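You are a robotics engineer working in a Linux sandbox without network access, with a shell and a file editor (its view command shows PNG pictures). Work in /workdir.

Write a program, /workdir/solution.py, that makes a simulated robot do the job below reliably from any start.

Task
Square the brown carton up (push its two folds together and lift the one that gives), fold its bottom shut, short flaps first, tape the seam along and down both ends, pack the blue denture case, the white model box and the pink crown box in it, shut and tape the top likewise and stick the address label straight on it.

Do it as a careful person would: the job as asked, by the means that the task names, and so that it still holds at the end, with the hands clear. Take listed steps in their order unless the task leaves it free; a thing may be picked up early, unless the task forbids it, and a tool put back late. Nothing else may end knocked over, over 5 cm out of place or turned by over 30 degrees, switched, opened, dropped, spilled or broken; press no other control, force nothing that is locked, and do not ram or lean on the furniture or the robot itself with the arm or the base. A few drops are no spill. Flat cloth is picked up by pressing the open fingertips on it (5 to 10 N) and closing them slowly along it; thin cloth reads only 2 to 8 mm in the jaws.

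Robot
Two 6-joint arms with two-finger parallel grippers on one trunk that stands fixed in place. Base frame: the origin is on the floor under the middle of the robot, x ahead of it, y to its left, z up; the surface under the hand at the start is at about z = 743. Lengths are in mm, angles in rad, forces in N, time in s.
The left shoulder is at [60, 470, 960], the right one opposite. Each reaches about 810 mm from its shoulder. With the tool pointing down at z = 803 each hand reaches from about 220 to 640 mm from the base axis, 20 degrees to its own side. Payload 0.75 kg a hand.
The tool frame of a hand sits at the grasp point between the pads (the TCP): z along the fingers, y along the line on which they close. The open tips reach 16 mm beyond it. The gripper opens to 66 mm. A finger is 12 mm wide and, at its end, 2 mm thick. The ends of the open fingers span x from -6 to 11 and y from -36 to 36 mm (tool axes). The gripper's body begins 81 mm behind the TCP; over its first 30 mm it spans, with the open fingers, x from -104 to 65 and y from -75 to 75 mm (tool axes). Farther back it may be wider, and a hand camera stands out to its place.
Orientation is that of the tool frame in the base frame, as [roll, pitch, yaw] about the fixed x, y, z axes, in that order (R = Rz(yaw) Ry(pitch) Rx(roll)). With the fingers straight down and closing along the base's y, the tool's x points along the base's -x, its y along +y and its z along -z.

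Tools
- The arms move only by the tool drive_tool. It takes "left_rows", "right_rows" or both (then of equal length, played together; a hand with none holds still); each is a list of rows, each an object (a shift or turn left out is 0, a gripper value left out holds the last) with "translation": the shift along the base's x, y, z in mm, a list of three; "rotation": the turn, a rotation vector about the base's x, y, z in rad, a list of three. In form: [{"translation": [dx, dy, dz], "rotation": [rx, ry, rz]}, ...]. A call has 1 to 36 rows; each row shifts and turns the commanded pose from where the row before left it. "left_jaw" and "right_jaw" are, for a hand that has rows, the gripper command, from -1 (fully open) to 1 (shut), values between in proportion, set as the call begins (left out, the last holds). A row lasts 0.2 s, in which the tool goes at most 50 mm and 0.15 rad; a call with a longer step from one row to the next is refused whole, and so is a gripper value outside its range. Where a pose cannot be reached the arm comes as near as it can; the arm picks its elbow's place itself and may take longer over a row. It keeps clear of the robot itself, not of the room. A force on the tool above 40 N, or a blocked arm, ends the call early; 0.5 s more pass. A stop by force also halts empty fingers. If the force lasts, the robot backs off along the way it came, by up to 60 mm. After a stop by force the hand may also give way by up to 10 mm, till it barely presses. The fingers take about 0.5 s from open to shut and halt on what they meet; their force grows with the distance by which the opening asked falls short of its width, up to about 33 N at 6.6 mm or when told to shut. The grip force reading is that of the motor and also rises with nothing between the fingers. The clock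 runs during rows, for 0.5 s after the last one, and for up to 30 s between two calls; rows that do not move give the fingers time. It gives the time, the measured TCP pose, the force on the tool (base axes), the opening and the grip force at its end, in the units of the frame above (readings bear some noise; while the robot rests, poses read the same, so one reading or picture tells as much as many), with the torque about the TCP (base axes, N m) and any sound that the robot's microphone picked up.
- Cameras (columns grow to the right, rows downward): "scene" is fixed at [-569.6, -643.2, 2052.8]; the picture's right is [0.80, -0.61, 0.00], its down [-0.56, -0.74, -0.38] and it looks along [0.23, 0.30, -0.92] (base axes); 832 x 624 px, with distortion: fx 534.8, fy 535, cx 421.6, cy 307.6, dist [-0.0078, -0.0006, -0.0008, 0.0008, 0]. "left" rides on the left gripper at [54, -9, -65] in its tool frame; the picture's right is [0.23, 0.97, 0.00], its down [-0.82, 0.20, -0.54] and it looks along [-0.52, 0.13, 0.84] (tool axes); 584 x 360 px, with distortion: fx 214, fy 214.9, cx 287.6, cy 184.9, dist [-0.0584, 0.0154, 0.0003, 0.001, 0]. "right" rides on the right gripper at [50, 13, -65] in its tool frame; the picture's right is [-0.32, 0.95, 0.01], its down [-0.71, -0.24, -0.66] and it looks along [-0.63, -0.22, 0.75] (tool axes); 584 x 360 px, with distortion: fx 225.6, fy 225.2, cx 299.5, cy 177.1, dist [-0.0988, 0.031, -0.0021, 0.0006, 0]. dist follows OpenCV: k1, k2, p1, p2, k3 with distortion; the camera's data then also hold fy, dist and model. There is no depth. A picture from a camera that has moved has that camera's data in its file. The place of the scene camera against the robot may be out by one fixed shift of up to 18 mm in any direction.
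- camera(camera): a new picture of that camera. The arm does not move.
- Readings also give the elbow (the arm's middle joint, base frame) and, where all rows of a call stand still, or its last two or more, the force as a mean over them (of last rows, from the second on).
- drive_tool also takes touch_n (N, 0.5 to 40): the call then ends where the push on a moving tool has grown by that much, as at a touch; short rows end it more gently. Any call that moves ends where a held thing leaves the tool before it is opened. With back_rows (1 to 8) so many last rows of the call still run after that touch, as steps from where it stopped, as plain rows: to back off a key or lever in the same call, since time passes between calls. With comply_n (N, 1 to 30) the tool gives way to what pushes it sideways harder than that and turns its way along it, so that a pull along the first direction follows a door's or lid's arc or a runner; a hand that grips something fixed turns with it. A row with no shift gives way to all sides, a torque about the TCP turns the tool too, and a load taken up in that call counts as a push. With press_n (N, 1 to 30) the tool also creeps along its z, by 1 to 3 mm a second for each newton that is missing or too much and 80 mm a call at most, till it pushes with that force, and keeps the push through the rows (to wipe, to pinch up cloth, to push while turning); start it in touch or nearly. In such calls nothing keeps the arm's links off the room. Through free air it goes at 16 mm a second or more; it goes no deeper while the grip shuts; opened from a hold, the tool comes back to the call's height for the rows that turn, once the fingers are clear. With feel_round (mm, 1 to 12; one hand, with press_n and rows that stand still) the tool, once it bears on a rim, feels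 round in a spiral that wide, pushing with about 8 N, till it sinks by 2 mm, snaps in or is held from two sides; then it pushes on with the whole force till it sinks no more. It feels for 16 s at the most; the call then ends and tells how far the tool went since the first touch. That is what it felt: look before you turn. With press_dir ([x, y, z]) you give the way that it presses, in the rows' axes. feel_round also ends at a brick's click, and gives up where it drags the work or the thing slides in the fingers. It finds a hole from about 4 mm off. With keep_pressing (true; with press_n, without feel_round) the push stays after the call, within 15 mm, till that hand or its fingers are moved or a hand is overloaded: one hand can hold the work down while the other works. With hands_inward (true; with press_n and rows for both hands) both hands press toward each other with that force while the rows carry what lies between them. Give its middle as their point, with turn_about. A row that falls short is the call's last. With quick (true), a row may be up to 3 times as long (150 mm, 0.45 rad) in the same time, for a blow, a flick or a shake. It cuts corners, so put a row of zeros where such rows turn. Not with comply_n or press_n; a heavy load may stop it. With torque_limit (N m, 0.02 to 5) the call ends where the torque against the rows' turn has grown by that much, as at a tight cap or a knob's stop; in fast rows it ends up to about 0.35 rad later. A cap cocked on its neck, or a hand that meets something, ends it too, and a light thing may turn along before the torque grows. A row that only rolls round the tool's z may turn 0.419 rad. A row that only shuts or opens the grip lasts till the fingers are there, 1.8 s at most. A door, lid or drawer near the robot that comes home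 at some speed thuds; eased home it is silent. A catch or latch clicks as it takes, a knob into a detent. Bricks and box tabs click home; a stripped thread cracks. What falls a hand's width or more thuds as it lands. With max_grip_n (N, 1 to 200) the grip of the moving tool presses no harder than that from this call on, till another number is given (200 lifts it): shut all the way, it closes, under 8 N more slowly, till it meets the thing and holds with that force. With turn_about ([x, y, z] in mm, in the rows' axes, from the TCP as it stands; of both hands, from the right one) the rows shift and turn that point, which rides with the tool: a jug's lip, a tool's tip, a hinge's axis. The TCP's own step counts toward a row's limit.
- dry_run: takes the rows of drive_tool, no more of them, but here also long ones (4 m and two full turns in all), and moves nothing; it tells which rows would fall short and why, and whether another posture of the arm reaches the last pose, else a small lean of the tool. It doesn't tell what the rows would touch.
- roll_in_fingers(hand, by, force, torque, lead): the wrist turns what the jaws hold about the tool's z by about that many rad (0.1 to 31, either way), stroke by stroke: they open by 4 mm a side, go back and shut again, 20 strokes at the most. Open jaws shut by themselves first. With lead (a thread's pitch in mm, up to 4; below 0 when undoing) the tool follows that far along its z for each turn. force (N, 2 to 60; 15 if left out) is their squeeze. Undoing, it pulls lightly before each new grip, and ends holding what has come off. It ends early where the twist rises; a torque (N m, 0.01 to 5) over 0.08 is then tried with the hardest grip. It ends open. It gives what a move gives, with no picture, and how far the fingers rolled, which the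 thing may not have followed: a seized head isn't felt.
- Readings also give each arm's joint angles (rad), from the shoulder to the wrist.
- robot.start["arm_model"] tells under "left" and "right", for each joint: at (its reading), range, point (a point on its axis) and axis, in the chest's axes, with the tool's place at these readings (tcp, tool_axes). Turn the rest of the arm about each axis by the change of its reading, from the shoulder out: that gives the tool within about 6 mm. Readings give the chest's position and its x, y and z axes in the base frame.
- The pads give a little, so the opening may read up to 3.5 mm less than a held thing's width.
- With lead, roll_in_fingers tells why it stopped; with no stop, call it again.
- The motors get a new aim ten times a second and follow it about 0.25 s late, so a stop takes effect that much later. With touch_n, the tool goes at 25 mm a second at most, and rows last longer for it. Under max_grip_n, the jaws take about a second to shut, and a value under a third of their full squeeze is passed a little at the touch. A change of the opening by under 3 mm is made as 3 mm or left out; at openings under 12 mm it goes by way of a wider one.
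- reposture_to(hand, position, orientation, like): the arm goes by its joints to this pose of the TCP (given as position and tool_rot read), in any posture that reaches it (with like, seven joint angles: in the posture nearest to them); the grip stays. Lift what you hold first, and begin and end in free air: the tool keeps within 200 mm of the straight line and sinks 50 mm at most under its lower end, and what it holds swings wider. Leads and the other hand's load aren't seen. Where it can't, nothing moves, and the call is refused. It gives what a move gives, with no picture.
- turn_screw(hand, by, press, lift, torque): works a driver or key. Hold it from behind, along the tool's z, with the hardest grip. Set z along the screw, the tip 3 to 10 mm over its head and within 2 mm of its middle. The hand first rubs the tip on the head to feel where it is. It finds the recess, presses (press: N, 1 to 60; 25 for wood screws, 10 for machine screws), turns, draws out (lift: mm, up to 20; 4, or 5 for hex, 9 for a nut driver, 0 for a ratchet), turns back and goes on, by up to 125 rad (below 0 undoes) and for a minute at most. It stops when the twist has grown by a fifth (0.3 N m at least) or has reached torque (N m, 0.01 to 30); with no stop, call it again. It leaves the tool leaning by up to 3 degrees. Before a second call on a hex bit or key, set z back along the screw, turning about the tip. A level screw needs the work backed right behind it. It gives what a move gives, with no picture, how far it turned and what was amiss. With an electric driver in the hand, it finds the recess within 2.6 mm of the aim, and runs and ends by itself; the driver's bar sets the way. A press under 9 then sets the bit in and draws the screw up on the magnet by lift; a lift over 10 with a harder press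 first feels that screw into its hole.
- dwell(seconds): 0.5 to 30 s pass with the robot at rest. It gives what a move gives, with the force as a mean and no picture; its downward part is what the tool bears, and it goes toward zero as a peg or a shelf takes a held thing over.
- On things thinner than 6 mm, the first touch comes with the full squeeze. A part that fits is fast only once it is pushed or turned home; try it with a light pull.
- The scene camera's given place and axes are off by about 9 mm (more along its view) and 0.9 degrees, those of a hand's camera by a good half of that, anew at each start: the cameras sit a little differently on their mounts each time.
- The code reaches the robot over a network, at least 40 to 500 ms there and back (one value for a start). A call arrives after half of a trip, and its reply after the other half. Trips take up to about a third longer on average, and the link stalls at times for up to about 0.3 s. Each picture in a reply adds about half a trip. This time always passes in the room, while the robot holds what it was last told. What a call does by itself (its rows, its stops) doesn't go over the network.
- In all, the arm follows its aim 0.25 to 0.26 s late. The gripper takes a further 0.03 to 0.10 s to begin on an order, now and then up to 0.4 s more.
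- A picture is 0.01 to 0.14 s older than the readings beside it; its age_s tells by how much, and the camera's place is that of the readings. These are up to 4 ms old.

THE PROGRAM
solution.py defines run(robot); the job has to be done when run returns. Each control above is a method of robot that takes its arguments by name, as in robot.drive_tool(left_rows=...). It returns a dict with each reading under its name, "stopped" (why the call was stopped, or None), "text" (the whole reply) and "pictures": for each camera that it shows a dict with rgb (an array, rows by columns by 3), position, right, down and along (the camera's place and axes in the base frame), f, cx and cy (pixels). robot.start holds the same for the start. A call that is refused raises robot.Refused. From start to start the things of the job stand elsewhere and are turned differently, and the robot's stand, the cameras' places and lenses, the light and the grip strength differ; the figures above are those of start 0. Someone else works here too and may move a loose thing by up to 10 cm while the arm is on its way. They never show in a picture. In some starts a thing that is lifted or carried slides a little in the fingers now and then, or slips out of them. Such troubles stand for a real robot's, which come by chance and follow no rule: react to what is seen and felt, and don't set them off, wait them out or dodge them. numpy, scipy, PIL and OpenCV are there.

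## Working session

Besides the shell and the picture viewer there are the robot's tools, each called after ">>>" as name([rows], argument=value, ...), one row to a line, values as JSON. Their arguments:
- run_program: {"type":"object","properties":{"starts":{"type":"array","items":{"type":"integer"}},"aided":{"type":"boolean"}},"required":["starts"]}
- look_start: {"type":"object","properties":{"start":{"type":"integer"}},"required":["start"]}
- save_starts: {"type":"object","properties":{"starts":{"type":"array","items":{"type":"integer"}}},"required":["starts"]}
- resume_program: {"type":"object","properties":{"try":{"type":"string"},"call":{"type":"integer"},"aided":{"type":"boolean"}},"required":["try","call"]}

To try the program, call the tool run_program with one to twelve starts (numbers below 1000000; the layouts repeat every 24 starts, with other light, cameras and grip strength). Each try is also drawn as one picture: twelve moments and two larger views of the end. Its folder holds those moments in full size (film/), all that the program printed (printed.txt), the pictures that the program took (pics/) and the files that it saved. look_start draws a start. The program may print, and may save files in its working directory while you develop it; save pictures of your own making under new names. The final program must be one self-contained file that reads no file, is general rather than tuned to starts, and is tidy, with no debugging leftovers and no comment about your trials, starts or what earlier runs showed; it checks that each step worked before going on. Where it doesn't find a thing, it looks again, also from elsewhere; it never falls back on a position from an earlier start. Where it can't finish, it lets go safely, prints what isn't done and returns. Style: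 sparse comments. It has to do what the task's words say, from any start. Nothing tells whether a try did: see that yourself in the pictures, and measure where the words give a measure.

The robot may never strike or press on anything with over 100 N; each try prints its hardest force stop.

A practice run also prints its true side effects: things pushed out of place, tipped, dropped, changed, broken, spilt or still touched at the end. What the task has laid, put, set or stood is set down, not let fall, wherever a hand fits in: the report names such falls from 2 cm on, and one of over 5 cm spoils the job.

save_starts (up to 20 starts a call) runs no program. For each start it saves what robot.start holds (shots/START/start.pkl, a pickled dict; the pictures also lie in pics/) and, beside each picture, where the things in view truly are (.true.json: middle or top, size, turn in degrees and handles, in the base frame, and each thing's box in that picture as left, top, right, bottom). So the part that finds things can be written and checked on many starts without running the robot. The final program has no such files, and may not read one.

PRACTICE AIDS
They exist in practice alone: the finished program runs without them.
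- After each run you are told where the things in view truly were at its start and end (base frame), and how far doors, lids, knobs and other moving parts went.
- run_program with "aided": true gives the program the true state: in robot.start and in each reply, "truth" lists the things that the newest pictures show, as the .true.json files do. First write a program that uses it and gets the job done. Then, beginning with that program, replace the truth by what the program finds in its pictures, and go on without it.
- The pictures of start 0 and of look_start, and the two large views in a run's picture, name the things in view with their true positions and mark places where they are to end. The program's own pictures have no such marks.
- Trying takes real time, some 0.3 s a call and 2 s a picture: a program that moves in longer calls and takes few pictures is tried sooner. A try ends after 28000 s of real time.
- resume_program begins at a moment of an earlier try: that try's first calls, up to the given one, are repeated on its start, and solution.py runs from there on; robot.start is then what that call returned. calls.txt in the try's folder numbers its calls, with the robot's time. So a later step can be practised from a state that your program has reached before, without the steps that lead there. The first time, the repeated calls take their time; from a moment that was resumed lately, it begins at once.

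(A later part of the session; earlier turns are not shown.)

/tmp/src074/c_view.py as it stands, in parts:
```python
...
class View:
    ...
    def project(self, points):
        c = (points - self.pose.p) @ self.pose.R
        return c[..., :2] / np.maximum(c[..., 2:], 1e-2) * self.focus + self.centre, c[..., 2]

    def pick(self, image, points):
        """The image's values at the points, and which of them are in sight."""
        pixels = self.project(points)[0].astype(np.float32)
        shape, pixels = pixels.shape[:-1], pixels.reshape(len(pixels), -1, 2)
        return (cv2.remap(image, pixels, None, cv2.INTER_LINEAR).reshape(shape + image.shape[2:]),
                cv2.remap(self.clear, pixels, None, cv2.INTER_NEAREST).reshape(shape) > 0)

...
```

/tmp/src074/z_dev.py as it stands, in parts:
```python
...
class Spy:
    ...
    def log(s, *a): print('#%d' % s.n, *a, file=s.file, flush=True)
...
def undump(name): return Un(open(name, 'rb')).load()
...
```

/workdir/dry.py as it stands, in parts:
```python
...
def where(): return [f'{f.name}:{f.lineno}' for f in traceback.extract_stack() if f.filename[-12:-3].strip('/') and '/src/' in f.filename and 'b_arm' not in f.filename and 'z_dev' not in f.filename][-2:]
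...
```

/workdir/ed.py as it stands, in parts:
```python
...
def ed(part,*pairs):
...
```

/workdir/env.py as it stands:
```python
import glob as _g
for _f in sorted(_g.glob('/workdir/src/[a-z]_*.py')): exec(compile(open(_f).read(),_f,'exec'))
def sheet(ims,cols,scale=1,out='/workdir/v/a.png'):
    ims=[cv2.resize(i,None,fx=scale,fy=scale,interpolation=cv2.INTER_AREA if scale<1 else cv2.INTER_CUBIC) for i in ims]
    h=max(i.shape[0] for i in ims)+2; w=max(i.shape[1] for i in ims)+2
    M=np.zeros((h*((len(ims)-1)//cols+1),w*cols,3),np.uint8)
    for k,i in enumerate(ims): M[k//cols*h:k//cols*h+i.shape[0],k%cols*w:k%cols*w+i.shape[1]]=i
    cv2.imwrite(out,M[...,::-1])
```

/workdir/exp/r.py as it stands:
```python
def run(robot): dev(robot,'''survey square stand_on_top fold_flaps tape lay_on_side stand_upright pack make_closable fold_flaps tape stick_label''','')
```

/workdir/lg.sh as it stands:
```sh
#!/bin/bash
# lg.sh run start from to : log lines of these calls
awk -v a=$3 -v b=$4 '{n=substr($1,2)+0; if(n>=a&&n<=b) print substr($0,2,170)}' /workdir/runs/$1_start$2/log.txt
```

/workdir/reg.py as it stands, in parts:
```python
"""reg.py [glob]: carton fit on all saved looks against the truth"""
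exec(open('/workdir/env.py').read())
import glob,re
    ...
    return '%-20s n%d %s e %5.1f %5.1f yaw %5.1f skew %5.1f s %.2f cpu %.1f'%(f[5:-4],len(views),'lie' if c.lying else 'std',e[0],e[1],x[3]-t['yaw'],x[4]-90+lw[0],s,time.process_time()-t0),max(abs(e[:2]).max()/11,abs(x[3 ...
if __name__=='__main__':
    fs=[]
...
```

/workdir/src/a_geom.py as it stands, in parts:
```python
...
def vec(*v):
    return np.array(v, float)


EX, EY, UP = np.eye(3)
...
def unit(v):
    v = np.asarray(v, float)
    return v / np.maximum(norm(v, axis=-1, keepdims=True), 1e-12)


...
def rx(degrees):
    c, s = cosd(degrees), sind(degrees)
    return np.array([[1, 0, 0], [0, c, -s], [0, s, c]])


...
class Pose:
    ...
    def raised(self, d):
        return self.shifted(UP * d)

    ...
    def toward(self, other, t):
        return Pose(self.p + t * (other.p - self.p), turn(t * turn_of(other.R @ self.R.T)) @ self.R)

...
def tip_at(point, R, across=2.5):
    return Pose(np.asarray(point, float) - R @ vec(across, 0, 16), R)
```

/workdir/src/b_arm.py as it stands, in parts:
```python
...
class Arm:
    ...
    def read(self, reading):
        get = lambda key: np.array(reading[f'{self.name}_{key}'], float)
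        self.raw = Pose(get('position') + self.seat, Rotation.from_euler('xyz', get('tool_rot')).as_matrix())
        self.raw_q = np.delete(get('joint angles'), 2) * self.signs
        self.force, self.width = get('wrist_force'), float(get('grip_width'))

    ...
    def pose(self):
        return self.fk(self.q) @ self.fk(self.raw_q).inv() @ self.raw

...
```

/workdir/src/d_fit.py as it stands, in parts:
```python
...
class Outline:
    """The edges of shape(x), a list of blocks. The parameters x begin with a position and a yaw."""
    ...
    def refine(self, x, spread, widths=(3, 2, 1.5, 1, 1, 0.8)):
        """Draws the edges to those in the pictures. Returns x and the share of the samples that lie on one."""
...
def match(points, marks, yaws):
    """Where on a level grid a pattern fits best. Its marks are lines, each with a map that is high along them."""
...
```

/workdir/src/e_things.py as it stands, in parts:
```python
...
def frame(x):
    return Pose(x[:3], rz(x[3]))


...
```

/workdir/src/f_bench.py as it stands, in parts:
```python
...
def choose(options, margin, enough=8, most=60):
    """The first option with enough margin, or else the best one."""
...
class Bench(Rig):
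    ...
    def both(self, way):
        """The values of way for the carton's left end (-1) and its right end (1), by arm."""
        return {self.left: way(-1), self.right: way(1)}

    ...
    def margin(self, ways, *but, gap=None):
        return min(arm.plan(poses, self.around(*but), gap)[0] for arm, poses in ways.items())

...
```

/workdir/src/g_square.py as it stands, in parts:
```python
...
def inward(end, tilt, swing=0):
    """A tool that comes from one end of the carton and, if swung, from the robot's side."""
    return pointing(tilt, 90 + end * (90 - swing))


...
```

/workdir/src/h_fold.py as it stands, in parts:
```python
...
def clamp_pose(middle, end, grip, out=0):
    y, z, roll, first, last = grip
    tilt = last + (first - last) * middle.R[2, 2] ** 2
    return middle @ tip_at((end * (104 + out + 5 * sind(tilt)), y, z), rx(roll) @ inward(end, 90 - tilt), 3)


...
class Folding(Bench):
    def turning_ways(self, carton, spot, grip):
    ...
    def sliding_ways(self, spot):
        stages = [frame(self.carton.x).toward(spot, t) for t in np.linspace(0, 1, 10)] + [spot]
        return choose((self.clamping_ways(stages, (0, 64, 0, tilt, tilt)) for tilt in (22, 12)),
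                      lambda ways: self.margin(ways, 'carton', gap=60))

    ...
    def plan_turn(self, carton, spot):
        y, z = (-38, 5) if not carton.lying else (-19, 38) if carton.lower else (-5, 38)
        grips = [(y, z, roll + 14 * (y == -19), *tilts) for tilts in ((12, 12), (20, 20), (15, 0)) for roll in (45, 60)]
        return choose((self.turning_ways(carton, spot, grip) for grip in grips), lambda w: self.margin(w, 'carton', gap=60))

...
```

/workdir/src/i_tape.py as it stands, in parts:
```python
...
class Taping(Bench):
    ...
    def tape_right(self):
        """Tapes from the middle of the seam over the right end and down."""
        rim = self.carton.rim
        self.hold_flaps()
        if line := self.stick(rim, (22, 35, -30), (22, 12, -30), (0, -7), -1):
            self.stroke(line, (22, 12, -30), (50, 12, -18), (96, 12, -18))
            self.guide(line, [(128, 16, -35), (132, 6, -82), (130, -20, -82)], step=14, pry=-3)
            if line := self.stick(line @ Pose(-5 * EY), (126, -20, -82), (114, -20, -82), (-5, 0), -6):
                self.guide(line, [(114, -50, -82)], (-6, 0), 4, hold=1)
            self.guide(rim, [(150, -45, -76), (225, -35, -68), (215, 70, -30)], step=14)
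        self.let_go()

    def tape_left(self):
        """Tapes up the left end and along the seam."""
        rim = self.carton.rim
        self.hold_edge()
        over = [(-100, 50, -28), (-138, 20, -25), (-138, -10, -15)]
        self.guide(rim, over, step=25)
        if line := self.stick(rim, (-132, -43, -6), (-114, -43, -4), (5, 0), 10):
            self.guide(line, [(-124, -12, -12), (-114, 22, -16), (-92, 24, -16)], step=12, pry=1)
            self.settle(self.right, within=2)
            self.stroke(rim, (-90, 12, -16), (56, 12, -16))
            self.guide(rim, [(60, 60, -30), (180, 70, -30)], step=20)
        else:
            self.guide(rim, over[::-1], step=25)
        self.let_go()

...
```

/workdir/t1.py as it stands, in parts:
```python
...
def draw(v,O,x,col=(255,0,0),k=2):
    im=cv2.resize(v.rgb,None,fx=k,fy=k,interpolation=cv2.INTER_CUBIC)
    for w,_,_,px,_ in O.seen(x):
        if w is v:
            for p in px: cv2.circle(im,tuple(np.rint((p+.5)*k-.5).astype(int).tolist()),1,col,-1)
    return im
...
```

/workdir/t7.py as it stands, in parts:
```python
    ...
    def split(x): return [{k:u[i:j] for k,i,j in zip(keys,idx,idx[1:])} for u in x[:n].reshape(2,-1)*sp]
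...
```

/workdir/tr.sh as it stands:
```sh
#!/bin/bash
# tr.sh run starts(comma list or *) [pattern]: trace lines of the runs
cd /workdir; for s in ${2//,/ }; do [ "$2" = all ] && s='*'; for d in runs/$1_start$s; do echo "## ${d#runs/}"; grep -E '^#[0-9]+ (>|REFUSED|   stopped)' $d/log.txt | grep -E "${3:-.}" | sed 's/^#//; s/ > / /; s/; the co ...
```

```bash
cd /workdir && export OMP_NUM_THREADS=1 && cp -r src /tmp/src075 && cat > /tmp/e.py <<'E'
from ed import ed
ed('h',('def clamp_pose','def short_flap_pose'),'''def clamp_pose(middle, end, grip, out=0, tilt=12):
    """Both fingertips against an end wall. They hold only if they meet it nearly head-on."""
    y, z, roll = grip
    return middle @ tip_at((end * (105 + out), y, z), rx(roll) @ inward(end, 90 - tilt), 3)


def clamping_way(stages, end, grip):
    return ([clamp_pose(stages[0], end, grip, 22, 28).raised(60), clamp_pose(stages[0], end, grip, 13, 16)]
            + [clamp_pose(stage, end, grip) for stage in stages]
            + [clamp_pose(stages[-1], end, grip, 15, 18), clamp_pose(stages[-1], end, grip, 32, 30).raised(90)])


''',
'''        return self.clamping_ways([start.raised(height)] + stages, grip)
''','''        return self.clamping_ways([start.raised(height)] + stages, [(*grip, roll) for roll in rolls])
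''',
'''    def turning_ways(self, carton, spot, grip):
''','''    def plan_turn(self, carton, spot):
        grip = (-38, 5) if not carton.lying else (-19, 38) if carton.lower else (-5, 38)
        rolls = (74, 66, 82, 58, 90) if carton.lying and carton.lower else (45, 60, 33)
''',
('    def sliding_ways','    def turn_over'),'''    def plan_slide(self, spot):
        stages = [frame(self.carton.x).toward(spot, t) for t in np.linspace(0, 1, 10)] + [spot]
        return self.clamping_ways(stages, [(0, 74, 0)])

    def clamping_ways(self, stages, grips):
        found = self.both(lambda e: choose((clamping_way(stages, e, grip) for grip in grips),
                                           lambda way: self.margin({self.arms[e > 0]: way}, 'carton', gap=60)))
        return {arm: way for arm, (way, _) in found.items()}, min(margin for _, margin in found.values())

''')
ed('y','self.sliding_ways(s)','self.plan_slide(s)','self.sliding_ways(spot)','self.plan_slide(spot)')
E
python3 /tmp/e.py 2>&1 || PYTHONPATH=. python3 /tmp/e.py; cat ed.py dry_more.py; sed -n '1,200p' dry.py
```

```text
import glob
def ed(part,*pairs):
    f=glob.glob(f'/workdir/src/{part}_*.py')[0]; s=open(f).read()
    for a,b in zip(pairs[::2],pairs[1::2]):
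        if isinstance(a,tuple):
            assert s.count(a[0])==1,(s.count(a[0]),a[0]); i=s.index(a[0]); j=s.index(a[1],i+1) if a[1] else len(s); s=s[:i]+b+s[j:]
        else:
            assert s.count(a)==1,(s.count(a),a); s=s.replace(a,b)
    open(f,'w').write(s)
HeldGun.find=lambda s,v:(changed(s.x,4,0),1)
class _O:
    def __init__(s,*a,**k): pass
    def refine(s,x,*a): return x,1
    def sweep(s,x,*a): return [x]
Outline=_O
_p=Rig.play
def _play(s,tracks,pushes=None,gaps=None,**o):
    r=_p(s,tracks,pushes,gaps,**o); s.heard='rip snap'; names=[f.name for f in traceback.extract_stack()]
    if 'take_gun' in names and s.right.gap==0: s.right.width=20
    return r
Rig.play=_play
Taping.bare_spots=lambda s:(setattr(s.carton,"taped",True),s.put(s.carton,changed(s.carton.x,range(5,9),90)),s.locate_carton(),[s.look(s.carton.rim @ (-104 * a.side, 0, -10), [a], 290, 2, (40, 48, 32)) for a in s.free_arms()],vec())[-1]
def inverted(s):
    s.carton=s.carton.turned(next(s.spots(s.work_cost,range(-100,-40,8)))); s.put(s.carton,changed(s.carton.x,range(5,9),90)); s.carton.taped=True
    for a in s.arms: arrive(a,a.ik(Pose((300,480*a.side,1060),pointing(0)),vec(0,0,2,0,1,0)))
Job.inverted=inverted
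_p2=Rig.play
def _play2(s,*a,**o):
    r=_p2(s,*a,**o)
    if 'pack' in [f.name for f in traceback.extract_stack()]:
        for a in s.arms:
            if a.gap==0: a.width=50
    return r
Rig.play=_play2
_bn=Packing.bring_near
def bn(s,b):
    s.n=getattr(s,'n',0)+1
    if s.n>4: raise Failed('too many relays')
    _bn(s,b)
Packing.bring_near=bn
Rig.hop=lambda s,a,q:Rig.play(s,{a:between(a.goal_q,q)},hop=1)
"""kinematic dry run from data/jN.pkl (or a run state): dry.py 'steps' N|path ..."""
exec(open('/workdir/t1.py').read())
def where(): return [f'{f.name}:{f.lineno}' for f in traceback.extract_stack() if f.filename[-12:-3].strip('/') and '/src/' in f.filename and 'b_arm' not in f.filename and 'z_dev' not in f.filename][-2:]
class Fake:
    class Refused(Exception): pass
    rows=calls=pics=0
def arrive(a,q): a.goal_q=q; a.raw_q=q-a.offset; a.raw=a.fk(a.raw_q); a.width=a.gap
def play(self,tracks,pushes=None,gaps=None,hold=0,**o):
    n=max([len(t) for t in tracks.values()]+[0]); at=lambda a,i:(tracks.get(a) or [a.goal_q])[min(i,len(tracks.get(a) or [0])-1)]; Fake.rows+=n+hold+2.5; Fake.calls+=1
    for a,v in (gaps or {}).items(): a.gap=a.width=v
    cl=[clearance(self.left.balls(at(self.left,i)),[self.right.balls(at(self.right,i))]) for i in range(0,n,2)]
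    if cl and min(cl)<4: print('    arms %.0f'%min(cl),where())
    for a,t in tracks.items():
        if not t: continue
        r=[a.room(q) for q in t]; i=int(np.argmin(r)); j=abs(np.diff([a.goal_q]+t,axis=0)).max(); w=min(abs(q[4]) for q in t)
        if r[i]<.04 or j>.45 or w<.12 and not o.get('hop'): print('   ',a.name,'room %.2f jump %.2f wrist %.2f'%(r[i],j,w),deg(t[i]).round(),where())
        B=[a.balls(q) for q in t[::-2]]
        for name,th in self.things.items():
            if name not in('carton',) and th and (c:=clearance(B,th).min())<-9 and '-c' in sys.argv: print('   ',a.name,name,round(c),where())
        arrive(a,t[-1])
    return True
Rig.play=play; Rig.hop=lambda s,a,q:play(s,{a:between(a.goal_q,q)},hop=1)
def pictures(s,*arms): Fake.pics+=len(arms); return [None]*len(arms)
Bench.pictures=pictures
for c in (Carton,Box,Gun,Label): c.find=lambda s,*a:(s.x,1)
if os.path.exists('/workdir/dry_more.py'): exec(open('/workdir/dry_more.py').read())
if '-v' not in sys.argv: trace=lambda *a:a[0] in('turn to','pack','label') and print('  ',*a)
for s in sys.argv[2:]:
    if s[0]=='-': continue
    job=undump(f'data/j{s}.pkl') if s.isdigit() else undump(f'runs/{s}.pkl')[0]; job.robot=Fake; t=time.process_time(); Fake.rows=Fake.calls=Fake.pics=0
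    for a in job.arms: arrive(a,a.goal_q)
    try:
        for step in sys.argv[1].split(): eval('job.'+step+'()'*('(' not in step))
    except Failed as e: print('   FAILED',step,e,[f.name+':%d'%f.lineno for f in traceback.extract_tb(e.__traceback__)[2:]])
    print(s,'sim %.0fs calls %d pics %d cpu %.1f'%(Fake.rows*.2,Fake.calls,Fake.pics,time.process_time()-t))
```

```bash
cd /workdir && ./tr.sh 075 3,4,10,12,14 'bare|stick|stroke|trouble|FAILED|== tape|stopped' | sed 's/(22, 12, -30)/T/; s/(114, -20, -82)/R/; s/(-114, -43, -4)/L/; s/stick //' | tr '\n' '|' | sed 's/##/\n##/g'; echo; ./tr.sh 075 12 'held|lay|tape ' | tail -12; ./lg.sh 075 9 986 996; ./lg.sh 075 9 1078 1086;  ./lg.sh 075 9 1166 1173
```

```text
## 075_start3|333 T 1 0|338 R 1 0|350 bare -136..-112 -96..-4 112..136|372 L 1 0|413 bare -136..-112|461 L 1 0|500 bare|500 == tape cpu 72|544    stopped in row 3 (left hand): the force on the tool passed its limit at 40 N |544 trouble stopped in row 3 (left hand): the force on the tool passed its limit at 40 N |791 FAILED pack the pink crown box does not stay in its place ['pack:1928', 'pack_box:1906', 'pick_up:1840', 'approach:1195']|
## 075_start4|324 T 1 0|330 R 1 0|342 bare -136..-112 -96..0 112..136|374 L 1 0|416 bare -136..-124 124..136|486 T 1 0|492 R 1 0|518 L 1 0|558 bare -136..-128 124..136|616 T 1 0|622 R 1 0|649 L 1 0|690 bare 124..136|749 T 1 0|754 R 1 0|791 bare|791 == tape cpu 75|897 FAILED pack the blue denture case does not stay in its place ['pack:1933', 'bring_near:1900', 'pick_up:1840', 'approach:1195']|
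## 075_start10|357 T 1 0|362 R 1 0|374 bare -136..-112 -96..0 112..136|396 L 1 0|439 bare -136..-112|487 L 1 0|530 bare|530 == tape cpu 72|888 T 1 0|914 bare -132..-112 -96..0 112..136|936 L 1 0|979 bare -132..-112 112..132|1026 T 1 0|1031 R 1 0|1057 L 1 0|1100 bare -132..-112|1151 L 1 0|1194 bare -132..-112|1241 L 1 0|1286 bare -132..-112|1286 FAILED tape the tape does not cover the seam ['tape:1756']|
## 075_start12|307 T 1 0|313 R 1 0|325 bare -136..-112 -96..-4 112..136|349 L 1 0|390 bare -136..-112|428 L 1 0|470 bare -136..-112|506 L 1 0|541 FAILED tape the tape gun is not to be seen ['tape:1750', 'lay_gun:1621', 'locate:1183']|
## 075_start14|310 T 1 0|316 R 1 0|328 bare -136..-112 -96..0 112..136|351 L 1 0|391 bare|391 == tape cpu 66|478 FAILED pack a finger has landed on the blue denture case ['pack:1933', 'bring_near:1900', 'pick_up:1845']|
394 see tape 482 -568 771 -17 0.64 [([439.0, -564.0, 770.0], -18.0)]
413 held [  1.  -1.   3. 130.  -1.   0.] 0.43 true swing 132 pry -0 h [ 4. -2. 16.]
442 held [ -2.  -0.   3. 130.  -0.   1.] 0.45 true swing 131 pry -0 h [ 5. -2. 19.]
443 lay 16 [76, 40]
459 see tape 488 -567 771 -16 0.74 [([445.0, -564.0, 770.0], -16.0)]
474 see tape 489 -567 771 -16 0.64 [([445.0, -564.0, 770.0], -16.0)]
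491 held [ -5.   1.   2. 134.   1.   0.] 0.49 true swing 136 pry 0 h [ 7. -3. 20.]
519 held [ -7.   1.   3. 134.   0.   0.] 0.47 true swing 135 pry 0 h [ 9. -3. 22.]
520 lay 17 [72, 40]
538 see tape 550 -573 772 -93 0.28 [([546.0, -536.0, 769.0], -77.0)]
541 see tape 549 -572 773 -93 0.29 [([546.0, -536.0, 769.0], -77.0)]
541 FAILED tape the tape gun is not to be seen ['tape:1750', 'lay_gun:1621', 'locate:1183']
986 hold_edge:1682 L tip -12,-53,23 lag -1,-1,-1 push 0,0,0 F -8,-0,2 w14
987 hold_edge:1683 L tip -12,-53,8 lag -1,-1,-2 push 0,0,-14 F 3,0,16 w14
988 guide:1645 R tip -110,-3,230 lag -2,-0,1 push 0,0,0 F 10,-4,-7 w22
989 guide:1645 R tip -143,-2,200 lag -2,-1,-1 push 0,0,0 F 12,-4,-7 w22
990 stick:1655 R tip -145,-3,198 lag 0,-0,1 push 0,0,0 F 11,-4,-6 w22
991    heard: rip
991 guide:1645 R tip -135,1,200 lag 0,-5,-2 push 5,0,0 F 7,-3,-9 w23
991 > stick (-114, -43, -4) 1 0
992 guide:1645 R tip -62,-1,262 lag -0,-2,2 push 0,0,0 F -10,5,0 w22
993 tape_left:1708 R tip -60,-3,263 lag -2,-1,2 push 0,0,0 F -8,5,-3 w22
994 tape_left:1708 R tip -62,-4,263 lag -0,1,1 push 0,0,0 F -2,1,-7 w22
995    heard: snap, rip
995 guide:1645 R tip -63,-2,255 lag 2,-1,-3 push 0,0,-9 F -4,1,11 w22
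996    heard: rip, rip, rip, rip, rip
996 guide:1645 R tip 87,-2,255 lag -1,-1,-3 push 1,-0,-9 F -6,3,5 w22
1078 hold_edge:1682 L tip -14,-54,21 lag 1,-0,2 push 0,0,0 F 0,1,2 w14
1079 hold_edge:1682 L tip -13,-55,22 lag 0,0,0 push 0,0,0 F -9,-1,2 w14
1080 hold_edge:1683 L tip -13,-55,8 lag -1,1,-2 push 0,0,-14 F -1,0,16 w14
1081 guide:1645 R tip -112,-3,229 lag -1,1,0 push 0,0,0 F 10,-4,-8 w22
1082 guide:1645 R tip -144,-3,199 lag -1,1,-1 push 0,0,0 F 13,-5,-8 w22
1083    heard: rip
1083 guide:1645 R tip -135,3,200 lag -0,-4,-3 push 5,-0,0 F 8,-5,-9 w23
1083 > stick (-114, -43, -4) 1 0
1084 guide:1645 R tip -63,-1,261 lag 0,-0,2 push 0,0,0 F -10,4,0 w22
1085    heard: snap, rip
1085 guide:1645 R tip -63,-1,254 lag 2,-1,-3 push 0,0,-9 F -3,1,12 w22
1086    heard: rip, rip, rip, rip
1086 guide:1645 R tip 86,-2,254 lag -1,-0,-3 push 1,-0,-9 F -5,2,5 w22
1166 hold_edge:1682 L tip -11,-55,23 lag -2,1,-0 push 0,0,0 F -8,-2,1 w14
1167 hold_edge:1683 L tip -13,-55,8 lag -0,1,-2 push 0,0,-14 F -3,-0,18 w14
1168 guide:1645 R tip -114,-4,229 lag -0,1,-0 push 0,0,0 F 10,-4,-7 w22
1169 guide:1645 R tip -145,-3,198 lag -0,1,-1 push 0,0,0 F 10,-4,-6 w22
1170    heard: rip
1170 guide:1645 R tip -135,1,200 lag -0,-4,-4 push 5,-0,0 F 8,-5,-9 w23
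1170 > stick (-114, -43, -4) 1 0
1171 guide:1645 R tip -64,-2,260 lag 0,-0,2 push 0,0,0 F -11,4,-1 w22
1172    heard: snap, rip
1172 guide:1645 R tip -68,-6,241 lag 6,3,9 push 0,0,-9 F -4,1,0 w22
1173    heard: rip, rip, rip, rip
1173 guide:1645 R tip 84,-4,252 lag 0,2,-2 push 1,0,-9 F -5,2,5 w23
```

```bash
cd /workdir && export OMP_NUM_THREADS=1 && cat > walls.py <<'E'
"""walls.py RUN/vN ... : rectified end walls + top from bare_spots views"""
exec(open('/workdir/env.py').read())
def strip(job,view):
    rim=job.carton.rim; s=np.arange(-175,176,1.0); y=np.arange(-50,51,1.0)
    down=np.maximum(abs(s)-104,0); path=np.column_stack([np.clip(s,-104,104),0*s,-down])
    n=np.where(down[:,None]>0,np.sign(s)[:,None]*EX,UP)@rim.R.T
    im,seen=view.pick(view.rgb.astype(np.float32),rim@(path+y[::-1,None,None]*EY))
    f=(unit(view.pose.p-rim@path)*n).sum(1)
    return im*(seen&(f>0.15))[...,None],f*seen.all(0)
def strips(run,n):
    import glob
    ns=sorted(int(f.split('/v')[-1][:-4]) for f in glob.glob(f'runs/{run}/v[0-9]*.pkl')); ns=[k for k in ns if k<=n][-2:]
    out=[]
    for k in ns:
        job,views,_=undump(f'runs/{run}/v{k}.pkl'); out+=[strip(job,v) for v in views]
    ims,fs=map(np.array,zip(*out)); best=fs.argmax(0); im=np.ascontiguousarray(ims[best,:,np.arange(len(best))].transpose(1,0,2)).clip(0,255).astype(np.uint8)
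    for s in (-144,-124,-104,0,104,124,144): im[:6,175+s]=255
    cv2.putText(im,f'{run[9:]}/{n}',(140,96),0,0.45,(255,255,255)); return im
if __name__=='__main__':
    sheet([strips(f'{sys.argv[1]}_start{a.split("/")[0]}',int(a.split('/')[1])) for a in sys.argv[2:]],3)
E
sed -n '/^class View/,/def project/p' src/c_view.py | head -30; python3 walls.py 075 9/430 9/532 9/1034 9/1125 9/1209 4/416 4/558 4/690 4/791 10/439 10/530 10/1286 14/391 3/413 3/500
```

```text
class View:
    """An undistorted picture from a hand's camera, with the parts that the robot covers masked."""

    def __init__(self, rig, arm, picture):
        self.arm, self.q = arm, arm.raw_q
        R = Rotation.from_matrix(np.column_stack([picture[k] for k in ('right', 'down', 'along')])).as_matrix()
        self.mount = arm.fk(self.q).inv() @ Pose(picture['position'] + arm.seat, R)
        self.focus, self.centre = vec(picture['f'], picture.get('fy', picture['f'])), vec(picture['cx'], picture['cy'])
        K = np.vstack([np.column_stack([np.diag(self.focus), self.centre]), UP])
        rgb = np.asarray(picture['rgb'], np.uint8)
        self.size = rgb.shape[1::-1]
        grid = cv2.initUndistortRectifyMap(K, vec(*picture.get('dist', np.zeros(5))), None, K, self.size, cv2.CV_32FC2)[0]
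        self.rgb = cv2.remap(rgb, grid, None, cv2.INTER_CUBIC, borderMode=cv2.BORDER_REPLICATE)
        self.place()
        self.clear = np.zeros(rgb.shape[:2], np.uint8)
        self.clear[3:-3, 3:-3] = 1
        tip, root = (vec(*itertools.product(*ranges)) for ranges in (((-8, 13), (-2, 5), (18,)), ((-38, 25), (-2, 27), (-50,))))
        for side in (-1, 1):
            finger = (np.linspace(tip, root, 12).reshape(-1, 3) + EY * arm.width / 2) * vec(1, side, 1)
            pixels, depth = self.project(arm.pose @ finger)
            cv2.fillConvexPoly(self.clear, cv2.convexHull(pixels[depth > 8].astype(np.int32)), 0)
        balls = rig.other(arm).balls(rig.other(arm).q)
        balls = np.delete(balls, np.arange(len(rig.other(arm).load)) + 2 * len(FINGER) + len(PALM), 0)
        for pixel, depth, radius in zip(*self.project(balls[:, :3]), balls[:, 3]):
            if depth > radius + 20:
                cv2.circle(self.clear, tuple(map(int, pixel)), int(1.25 * radius * self.focus[0] / depth), 0, -1)

    def place(self):
        self.pose = self.arm.fk(self.q + self.arm.offset) @ self.mount @ self.arm.eye
```

View /workdir/v/a.png

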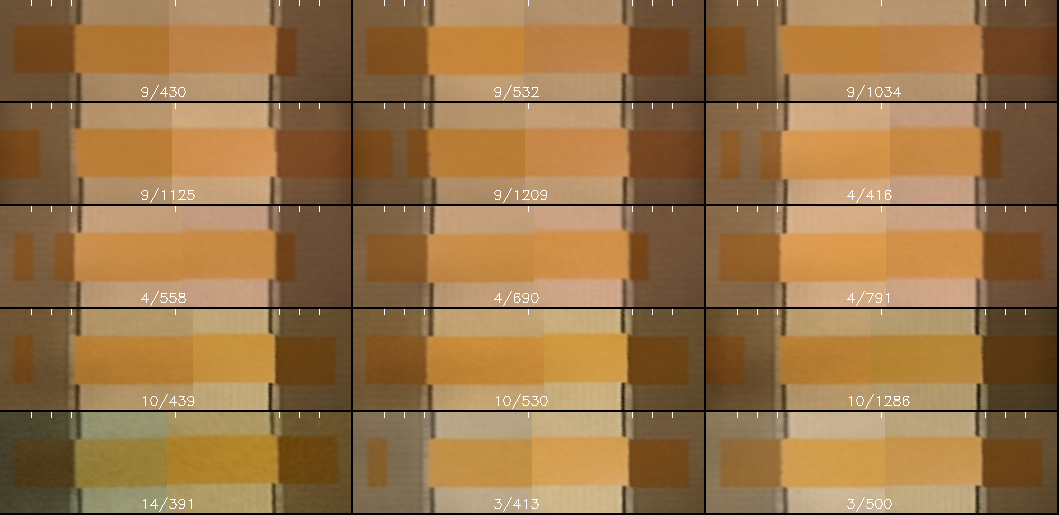

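```bash
cd /workdir && cat > /tmp/a.py <<'E'
import re,glob
for d in sorted(glob.glob('runs/075_*')):
    L=open(d+'/log.txt').read().split('\n')
    for i,l in enumerate(L):
        if m:=re.match(r'#(\d+) > stick \((-?114)',l):
            n=int(m[1]); out=[]; 
            for k in range(n,n+(6 if m[2][0]=='-' else 3)):
                ls=[x for x in L if x.startswith(f'#{k} ')]
                h=''.join(re.findall('heard: (.*)',' '.join(x+'\n' for x in ls))).replace('rip','r').replace('snap','S').replace(', ','')
                g=[x for x in ls if 'guide:' in x]
                if g and len(out)<3: t=re.search(r'tip (\S+) lag (\S+) push (\S+) F (\S+)',g[0]); out.append(f'{t[2]}'+(f' F{t[4]}' if 0 else '')+f' [{h}]')
            bare=next(x for x in L[i:]+['> bare ?'] if '> bare' in x and (m[2][0]=='-' or '-96..' not in x)).split('bare')[1]
            ok=not re.search('-1[123]' if m[2][0]=='-' else r' 1[123]',bare)
            print(d[14:],n,'L' if m[2][0]=='-' else 'R','ok ' if ok else 'BAD',' | '.join(out))
E
python3 /tmp/a.py | sort -k3,4; ./lg.sh 075 10 888 903
```

```text
10 1057 L BAD 0,-7,-3 [r] | 2,-2,3 [] | 0,-2,-2 [Sr]
10 1151 L BAD 1,-3,-2 [r] | 0,-1,1 [Sr] | 0,-2,-5 [Sr]
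10 1241 L BAD 0,-5,-3 [r] | -2,-2,2 [] | 1,0,-3 [Sr]
10 396 L BAD -3,-6,-5 [r] | -1,-3,-1 [] | -1,0,-7 [Sr]
10 936 L BAD 0,-4,-3 [r] | -2,-2,2 [] | 1,-1,-2 [Sr]
12 349 L BAD -3,-6,-2 [r] | 2,0,4 [] | -1,-2,-6 [Sr]
12 428 L BAD -2,-6,-2 [r] | 1,0,4 [] | -1,1,-5 [Sr]
3 372 L BAD -2,-4,-4 [r] | 1,-1,2 [] | -1,3,-5 [Sr]
4 374 L BAD -6,-6,-5 [r] | -1,1,2 [] | 6,3,12 [Sr]
4 518 L BAD -3,-5,-5 [r] | 2,2,3 [] | 0,1,-4 [Sr]
9 1083 L BAD -0,-4,-3 [r] | 0,-0,2 [] | 2,-1,-3 [Sr]
9 991 L BAD 0,-5,-2 [r] | -0,-2,2 [] | 2,-1,-3 [Sr]
10 487 L ok  -3,-7,-3 [r] | -2,-2,2 [] | 6,3,9 [r]
12 506 L ok  -1,-4,-3 [r] | 1,-0,2 [] | -1,1,-3 [Sr]
14 351 L ok  -2,-7,-3 [r] | 1,-1,4 [] | 8,4,7 [r]
3 461 L ok  -3,-5,-4 [r] | 1,-1,4 [] | 3,2,4 [r]
4 649 L ok  -6,-8,-3 [r] | -1,-0,2 [] | 3,1,4 [r]
9 1170 L ok  -0,-4,-4 [r] | 0,-0,2 [] | 6,3,9 [Sr]
9 390 L ok  -3,-6,-3 [r] | -1,-0,2 [] | -1,1,-3 [r]
4 330 R BAD 13,-0,-3 [r] | 15,0,-7 [] | -5,3,-2 [S]
4 492 R BAD 11,-0,-3 [r] | 14,0,-6 [] | 1,1,-2 [S]
4 622 R BAD 14,-0,-3 [r] | 16,-1,-6 [] | -0,2,-1 [S]
9 356 R BAD 12,0,-1 [r] | 14,1,-4 [] | -1,3,-1 [S]
10 1031 R ok  -6,-2,0 [r] | -3,-5,-0 [rSr] | -1,-1,-3 [S]
10 362 R ok  -4,-1,1 [r] | -3,-4,-0 [r] | -2,-1,-3 [rS]
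12 313 R ok  -2,-1,3 [r] | -1,-2,1 [r] | 1,2,1 [S]
14 316 R ok  -6,-0,-0 [r] | -2,-2,-0 [r] | -0,1,1 [S]
3 338 R ok  1,-1,2 [r] | 1,-2,0 [r] | -2,1,-1 [S]
4 754 R ok  -7,0,2 [r] | -5,-2,1 [r] | -1,2,-0 [S]
9 493 R ok  -8,-2,0 [r] | -5,-3,-1 [r] | -0,1,-2 [S]
9 957 R ok  -4,-3,2 [r] | -3,-5,1 [r] | 0,0,-0 [rS]
888    heard: rip
888 guide:1645 R tip 108,-4,235 lag 2,0,3 push 0,0,-7 F -3,1,4 w22
888 > stick (22, 12, -30) 1 0
889 guide:1645 R tip 108,-4,235 lag 1,-0,4 push 0,0,-9 F -2,-1,4 w22
890    heard: rip, rip
890 guide:1645 R tip 137,-4,249 lag -3,-0,3 push 1,0,-9 F -5,3,2 w22
891 guide:1645 R tip 367,-2,51 lag -4,-2,-0 push 0,0,0 F -1,-2,-0 w22
892 guide:1645 R tip 361,-9,50 lag -3,-0,1 push 0,0,0 F 2,3,-9 w22
893 stick:1655 R tip 360,-9,50 lag -1,-0,0 push 0,0,0 F 3,0,-4 w22
894 guide:1645 R tip 341,-10,53 lag 5,1,-2 push -5,-0,0 F 4,1,-0 w22
895 guide:1645 R tip 360,-6,51 lag -1,-2,-1 push 0,0,0 F -2,-1,-9 w22
896 stick:1655 R tip 359,-8,50 lag -1,-1,1 push 0,0,0 F -3,-1,-1 w22
897 guide:1645 R tip 337,-12,50 lag 9,3,1 push -6,-0,0 F 2,1,-1 w22
898 guide:1645 R tip 361,1,52 lag -2,-1,-1 push 0,0,0 F -3,-0,-9 w22
899 stick:1655 R tip 359,-0,50 lag -0,0,1 push 0,0,0 F 1,1,-3 w22
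900 guide:1645 R tip 337,-3,51 lag 9,3,0 push -6,-0,0 F 2,2,-2 w22
901 guide:1645 R tip 359,-18,52 lag -0,0,-1 push 0,0,0 F 1,1,-10 w22
902 guide:1645 R tip 337,-21,52 lag 9,2,-1 push -6,-0,0 F 3,3,-1 w22
903 guide:1645 R tip 361,-7,52 lag -2,-2,-1 push 0,0,0 F -3,-1,-9 w22
```

```bash
cd /workdir && export OMP_NUM_THREADS=1 && ./lg.sh 075 12 520 533 | cut -c1-100; ./lg.sh 075 12 449 453 | cut -c1-100; cat sv.py | head -20; ls runs/075_start12/v5*
```

```text
520 guide:1645 R tip 105,-3,317 lag 2,2,5 push 0,0,0 F 0,-2,-10 w22
520 > lay 17 [72, 40]
521 lay_gun:1612 R tip 392,82,238 lag 0,1,-2 push 0,0,0 F 0,6,-1 w22
522 lay_gun:1612 R tip 407,78,234 lag 0,-0,-0 push 0,0,0 F 2,6,0 w22
523    heard: thud | stopped (right hand): the held thing left the tool; the commanded pose is now t
523 lay_gun:1612 R tip 421,135,152 lag 1,3,-13 push 0,0,0 F 1,3,-5 w12
524 lay_gun:1612 R tip 422,142,145 lag -0,-2,-7 push 0,0,0 F 1,0,4 w0
525 lay_gun:1612 R tip 423,146,130 lag -0,-3,-7 push 0,0,0 F 2,1,4 w0
526 lay_gun:1613 R tip 423,143,122 lag -0,0,1 push 0,0,0 F 2,0,2 w0
527 lay_gun:1616 R tip 423,143,66 lag 0,0,1 push 0,0,0 F 0,1,3 w0
528 lay_gun:1616 R tip 384,-9,-146 lag 2,-1,2 push 0,0,0 F -1,-4,4 w0
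529 lay_gun:1618 R tip 386,-9,-147 lag 1,-1,3 push 0,0,0 F -1,-2,5 w46
530 lay_gun:1619 R tip 385,-8,-94 lag 2,-2,0 push 0,0,0 F -0,-0,-5 w46
531 look:1173 R tip 388,1,-89 lag -1,-1,-0 push 0,0,0 F 2,-2,-6 w66
532 look:1173 R tip 389,35,-51 lag -1,-0,1 push 0,0,0 F 1,-2,-4 w66
533 look:1173 R tip 380,38,50 lag -1,1,3 push 0,0,0 F 0,-0,-5 w66
449 lay_gun:1616 R tip 391,-11,-143 lag -1,-4,-1 push 0,0,0 F -3,-6,10 w22
450 lay_gun:1618 R tip 392,-13,-146 lag -1,-2,2 push 0,0,0 F -2,-3,3 w46
451 lay_gun:1619 R tip 392,-14,-95 lag -2,-2,1 push 0,0,0 F 2,-2,-5 w46
452 look:1173 R tip 392,-3,-90 lag -2,-3,1 push 0,0,0 F 2,-1,-6 w66
453 look:1173 R tip 388,30,-50 lag -1,-1,1 push 0,0,0 F 1,-1,-5 w66
"""sv.py run/vN [-n]: refit the carton on a saved look and draw it"""
exec(open('/workdir/t1.py').read())
ims=[]
for f in sys.argv[1:]:
    if f[0]=='-': continue
    job,views,T=undump(f'runs/{f}.pkl'); c=job.carton; t=time.process_time()
    x,s=c.find(views,(c.x-300,c.x+300),job.floor); S=Spy.__new__(Spy); S.now=T
    print(f,'prior',c.x.round(),'\n  fit',x.round(),'%.2f'%s,S.state(),'cpu %.1f'%(time.process_time()-t))
    O=Outline(c.blocks,x,views,step=12); ims+=[draw(v,O,x,k=1)[::-1,::-1] for v in views]
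sheet(ims,2)
runs/075_start12/v516.pkl
runs/075_start12/v519.pkl
runs/075_start12/v535.pkl
runs/075_start12/v538.pkl
runs/075_start12/v541.pkl
```

```bash
cd /workdir && export OMP_NUM_THREADS=1 && ./lg.sh 075 14 469 478 | cut -c1-100; ./tr.sh 075 4 'blue' | head -5; cat src/d_fit.py | sed -n '1,95p'; cat > /tmp/a.py <<'E'
exec(open('/workdir/t1.py').read())
ims=[]
for f,i in (('14/v472',0),('14/v461',0),('3/v762',2),('9/v701',0)):
    job,views,T=undump(f'runs/075_start{f}.pkl'); b=job.boxes[i]
    O=Outline(b.blocks,b.x,views,step=4); x,s=O.refine(b.x,(2,2,0,2),(4,3,2,1.5,1)); print(f,x.round(),s,[t['size'] for n,t in T.items() if n==b.name])
    ims+=[draw(views[0],O,x,k=1)[:,100:480]]
sheet(ims,4,0.8)
E
python3 /tmp/a.py
```

```text
469 approach:1188 L tip -305,50,31 lag -2,3,2 push 0,0,0 F 1,-0,3 w66
470 approach:1189 L tip -303,53,-11 lag -1,1,-0 push 0,0,0 F 1,1,3 w66
472 > see blue 292 164 740 108 81 53 36 0.47 [([284.0, 166.0, 756.0], -71.0)]
473 pick_up:1841 L tip -290,55,-45 lag -1,0,1 push 0,0,0 F -4,-2,3 w66
474 pick_up:1842 L tip -289,54,-44 lag -2,2,-0 push 0,0,0 F 0,-0,-4 w66
475 pick_up:1842 L tip -290,55,-43 lag -1,1,-1 push 0,0,0 F 4,3,-4 w66
476 pick_up:1842 L tip -291,55,-45 lag -0,0,1 push 0,0,0 F 2,0,3 w66
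477 pick_up:1842 L tip -293,55,-46 lag 2,1,2 push 0,0,0 F 4,1,-3 w66
478 pick_up:1843 L tip -275,65,-57 lag -9,-8,-16 push 0,0,0 F -10,-3,22 w66
478 > FAILED pack a finger has landed on the blue denture case ['pack:1933', 'bring_near:1900', 'pic
## 075_start4
853 pack relay blue  left 10 [365.  30.] 13
857 see blue 520 255 744 135 77 51 35 0.38 [([521.0, 254.0, 760.0], -46.0)]
864 see blue 521 255 743 134 78 51 36 0.72 [([521.0, 254.0, 760.0], -46.0)]
868 see blue 520 254 743 134 78 51 36 0.40 [([521.0, 254.0, 760.0], -46.0)]
# ---------------------------------------------------------------- fitting blocks to pictures

class Outline:
    """The edges of shape(x), a list of blocks. The parameters x begin with a position and a yaw."""

    def __init__(self, shape, x, views, screens=(), step=8):
        self.shape, self.views, self.screens = shape, views, list(screens)
        self.samples = [block.edges(step) for block in shape(x)]

    def points(self, blocks):
        return np.vstack([b.pose @ (s[:, 0] * b.size / 2) for b, s in zip(blocks, self.samples)])

    def seen(self, x, cell=6):
        """For each view: the numbers, places, pixels and normals of the samples in sight, one to a cell of pixels."""
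        blocks = self.shape(x)
        points = self.points(blocks)
        along, facing = np.vstack([s[:, 1:] @ b.pose.R.T for b, s in zip(blocks, self.samples)]).transpose(1, 0, 2)
        for view in self.views:
            rays = unit(points - view.pose.p)
            own = np.flatnonzero(view.pick(view.clear, points)[1] & (abs((rays * facing).sum(1)) < 0.13)
                                 & (abs((rays * along).sum(1)) < 0.96))
            for block in blocks + self.screens:
                own = own[~block.hides(view.pose.p, points[own])]
            if len(own) > 5:
                own = own[np.unique(view.project(points[own])[0] // cell @ (1, 1e5), return_index=True)[1]]
                pixels = view.project(points[own])[0]
                yield view, own, points[own], pixels, unit(view.project(points[own] + along[own])[0] - pixels)[:, ::-1] * (1, -1)

    @staticmethod
    def support(view, pixels, normals):
        column, row = np.moveaxis(np.clip(pixels / 2 + 0.5, 0, np.array(view.lines.shape[:0:-1]) - 1).astype(int), -1, 0)
        return view.lines[np.rint(heading(normals.T) / 15).astype(int) % 12, row, column].sum(-1, dtype=float) - 0.06 * len(normals)

    def score(self, x):
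        return sum(self.support(view, pixels, normals) for view, _, _, pixels, normals in self.seen(x))

    def sweep(self, x, reach, turns, keep=3):
        """The best few of all shifts within reach at each of the turns."""
        shifts = grid((-reach, -reach), (reach + 1, reach + 1), max(4, reach / 22), 0)
        scores = np.zeros((len(turns),) + shifts.shape[:2])
        for score, yaw in zip(scores, turns):
            for view, _, points, _, normals in self.seen(changed(x, 3, x[3] + yaw)):
                score += self.support(view, view.project(points[::2] + shifts[:, :, None])[0], normals[::2])
        peaks = sorted(np.argwhere(scores == ndimage.maximum_filter(scores, 5)), key=lambda p: -scores[tuple(p)])
        return [np.concatenate([x[:3] + shifts[i, j], [x[3] + turns[k]], x[4:]]) for k, i, j in peaks[:keep]]

    def best(self, x, options):
        """The best of many options that are seen much like x."""
        points = np.array([self.points(self.shape(option)) for option in options])
        return options[np.argmax(sum(self.support(view, view.project(points[:, own])[0], normals)
                                     for view, own, _, _, normals in self.seen(x)))]

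    def scan(self, x, index, values):
        return max((changed(x, index, v) for v in values), key=self.score)

    def refine(self, x, spread, widths=(3, 2, 1.5, 1, 1, 0.8)):
        """Draws the edges to those in the pictures. Returns x and the share of the samples that lie on one."""
        start, spread, share = x, np.array(spread, float), 0
        free = np.flatnonzero(spread)
        offsets = np.arange(-7, 7.1, 0.5)
        for width in widths:
            nearby = np.array([self.points(self.shape(changed(x, i, x[i] + 0.1))) for i in free])
            H, g, hits = np.diag(spread[free] ** -2.0), (start - x)[free] / spread[free] ** 2, [[False]]
            for view, own, _, pixels, normals in self.seen(x, 1):
                across = pixels[:, None] + offsets[:, None] * normals[:, None]
                profile = sum(cv2.remap(view.tone, (across + t * normals[:, None, ::-1] * (1, -1)).astype(np.float32),
                                        None, cv2.INTER_LINEAR) for t in (-1.5, 0, 1.5)) / 3
                slope = norm(profile[:, 2:] - profile[:, :-2], axis=-1)
                before, here, after = slope[:, :-2], slope[:, 1:-1], slope[:, 2:]
                place = offsets[2:-2] + 0.25 * (after - before) / np.maximum(2 * here - before - after, 1e-6)
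                clearness = (here >= np.maximum(before, after)) * here ** 2 / (here ** 2 + 0.03 ** 2)
                weight = clearness * np.exp(-0.5 * (place / width) ** 2)
                weight /= weight.sum(1, keepdims=True) + 0.3
                J = ((view.project(nearby[:, own])[0] - pixels) * normals).sum(-1) * 10
                H += J * weight.sum(1) @ J.T / width ** 2
                g += J @ (weight * place).sum(1) / width ** 2
                hits.append(((clearness > 0.4) & (abs(place) < 1)).any(1))
            x, share = changed(x, free, x[free] + np.linalg.solve(H, g)), np.concatenate(hits).mean()
        return x, share


def changed(x, index, value):
    x = np.array(x, float)
    x[index] = value
    return x


def grid(low, high, cell, z):
    return np.stack(np.meshgrid(np.arange(low[0], high[0], cell), np.arange(low[1], high[1], cell), [float(z)]), -1)[:, :, 0]


def vote(views, points, colour):
    """The share of the views in which each point has the colour."""
    values, seen = zip(*(view.pick(view.mask(colour).astype(np.float32), points) for view in views))
    return (np.array(values) * seen).sum(0) / (np.sum(seen, 0) + 0.03 * len(views))
14/v472 [292. 164. 740. 108.  81.  53.  36.] 0.47191011235955055 [[87.0, 60.0, 38.0]]
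14/v461 [290. 165. 742. 109.  81.  53.  36.] 0.2840909090909091 [[87.0, 60.0, 38.0]]
3/v762 [315.  55. 742.  59.  46.  36.  23.] 0.27906976744186046 [[46.0, 38.0, 26.0]]
9/v701 [347.  33. 747.  63.  81.  51.  37.] 0.35714285714285715 [[84.0, 58.0, 40.0]]
```

View /workdir/v/a.png

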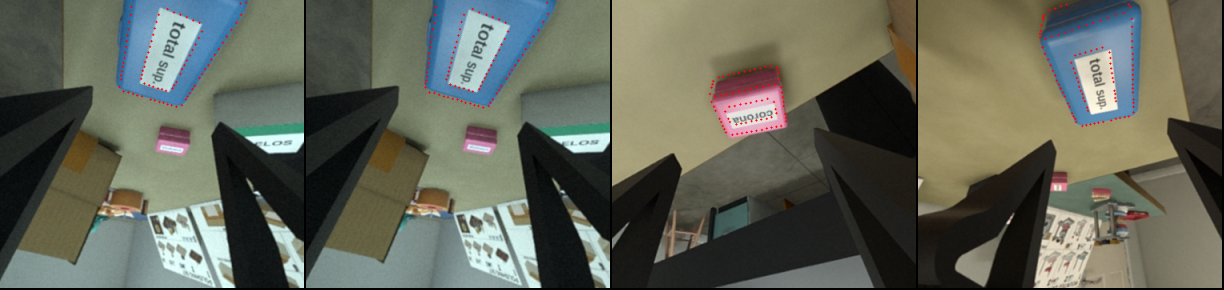

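```bash
cd /workdir && export OMP_NUM_THREADS=1 && sed -n '/^class Block/,/^def span/p' src/a_geom.py; sed -n '/^def draw/,/^def crop/p' t1.py; cat > /tmp/a.py <<'E'
exec(open('/workdir/t1.py').read())
ims=[]
for f,i in (('9/v696',0),('9/v708',0),('3/v686',0),('14/v468',0),('3/v762',2),('9/v635',1)):
    job,views,T=undump(f'runs/075_start{f}.pkl'); b=job.boxes[i]; v=views[0]; t=T[b.name]
    p,d=v.project(vec(*t['centre'])[None]); r=int(60*t['size'][0]/80*v.focus[0]/d[0]); 
    im=cv2.getRectSubPix(v.rgb,(2*r,2*r),tuple(map(float,p[0])))[::-1,::-1]; ims.append(cv2.resize(im,(200,200),interpolation=cv2.INTER_CUBIC))
sheet(ims,6)
E
python3 /tmp/a.py
```

```text
class Block:
    def __init__(self, pose, size):
        self.pose, self.size = pose, np.array(size, float)

    @property
    def corners(self):
        return self.pose @ (CORNERS * self.size / 2)

    def distance(self, points):
        d = abs((points - self.pose.p) @ self.pose.R) - self.size / 2
        return norm(np.maximum(d, 0), axis=-1) + np.minimum(d.max(-1), 0)

    def edges(self, step):
        """Samples of the edges: place (in half sizes), direction, and the normal where it is only an outline."""
        return np.array([(np.roll((t, a, b), axis), np.roll(EX, axis), NONE)
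                         for axis, length in enumerate(self.size) for a in (-1, 1) for b in (-1, 1)
                         for t in np.linspace(-1, 1, int(length / step) + 2)[1:-1]]).reshape(-1, 3, 3)

    def crossings(self, eye, rays):
        return (vec(-1, 1)[:, None, None] * (self.size / 2 - 0.2) - eye) / (rays + 1e-9)

    def hides(self, eye, points):
        t = self.crossings((eye - self.pose.p) @ self.pose.R, (points - eye) @ self.pose.R)
        return np.maximum(t.min(0).max(-1), 0) < np.minimum(t.max(0).min(-1), 1)


class Drum(Block):
    def edges(self, step):
        rims = [(R[:, 0] + UP * end, R[:, 1], NONE) for R in map(rz, range(0, 360, 12)) for end in (-1, 1)]
        return np.array(rims + [(R[:, 0] + UP * t, UP, R[:, 0]) for R in map(rz, range(0, 360, 15))
                                for t in np.linspace(-0.8, 0.8, 6)])

    def crossings(self, eye, rays):
        a, b = (rays[:, :2] ** 2).sum(1) + 1e-9, rays[:, :2] @ eye[:2]
        root = np.sqrt(np.maximum(b * b - a * (eye[:2] @ eye[:2] - (0.49 * self.size[0]) ** 2), 0))
        return np.stack([np.array([-b - root, root - b]) / a, super().crossings(eye, rays)[..., 2]], -1)


def span(low, high):
def draw(v,O,x,col=(255,0,0),k=2):
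    im=cv2.resize(v.rgb,None,fx=k,fy=k,interpolation=cv2.INTER_CUBIC)
    for w,_,_,px,_ in O.seen(x):
        if w is v:
            for p in px: cv2.circle(im,tuple(np.rint((p+.5)*k-.5).astype(int).tolist()),1,col,-1)
    return im
def crop(v,O,x,k=3,r=40):
```

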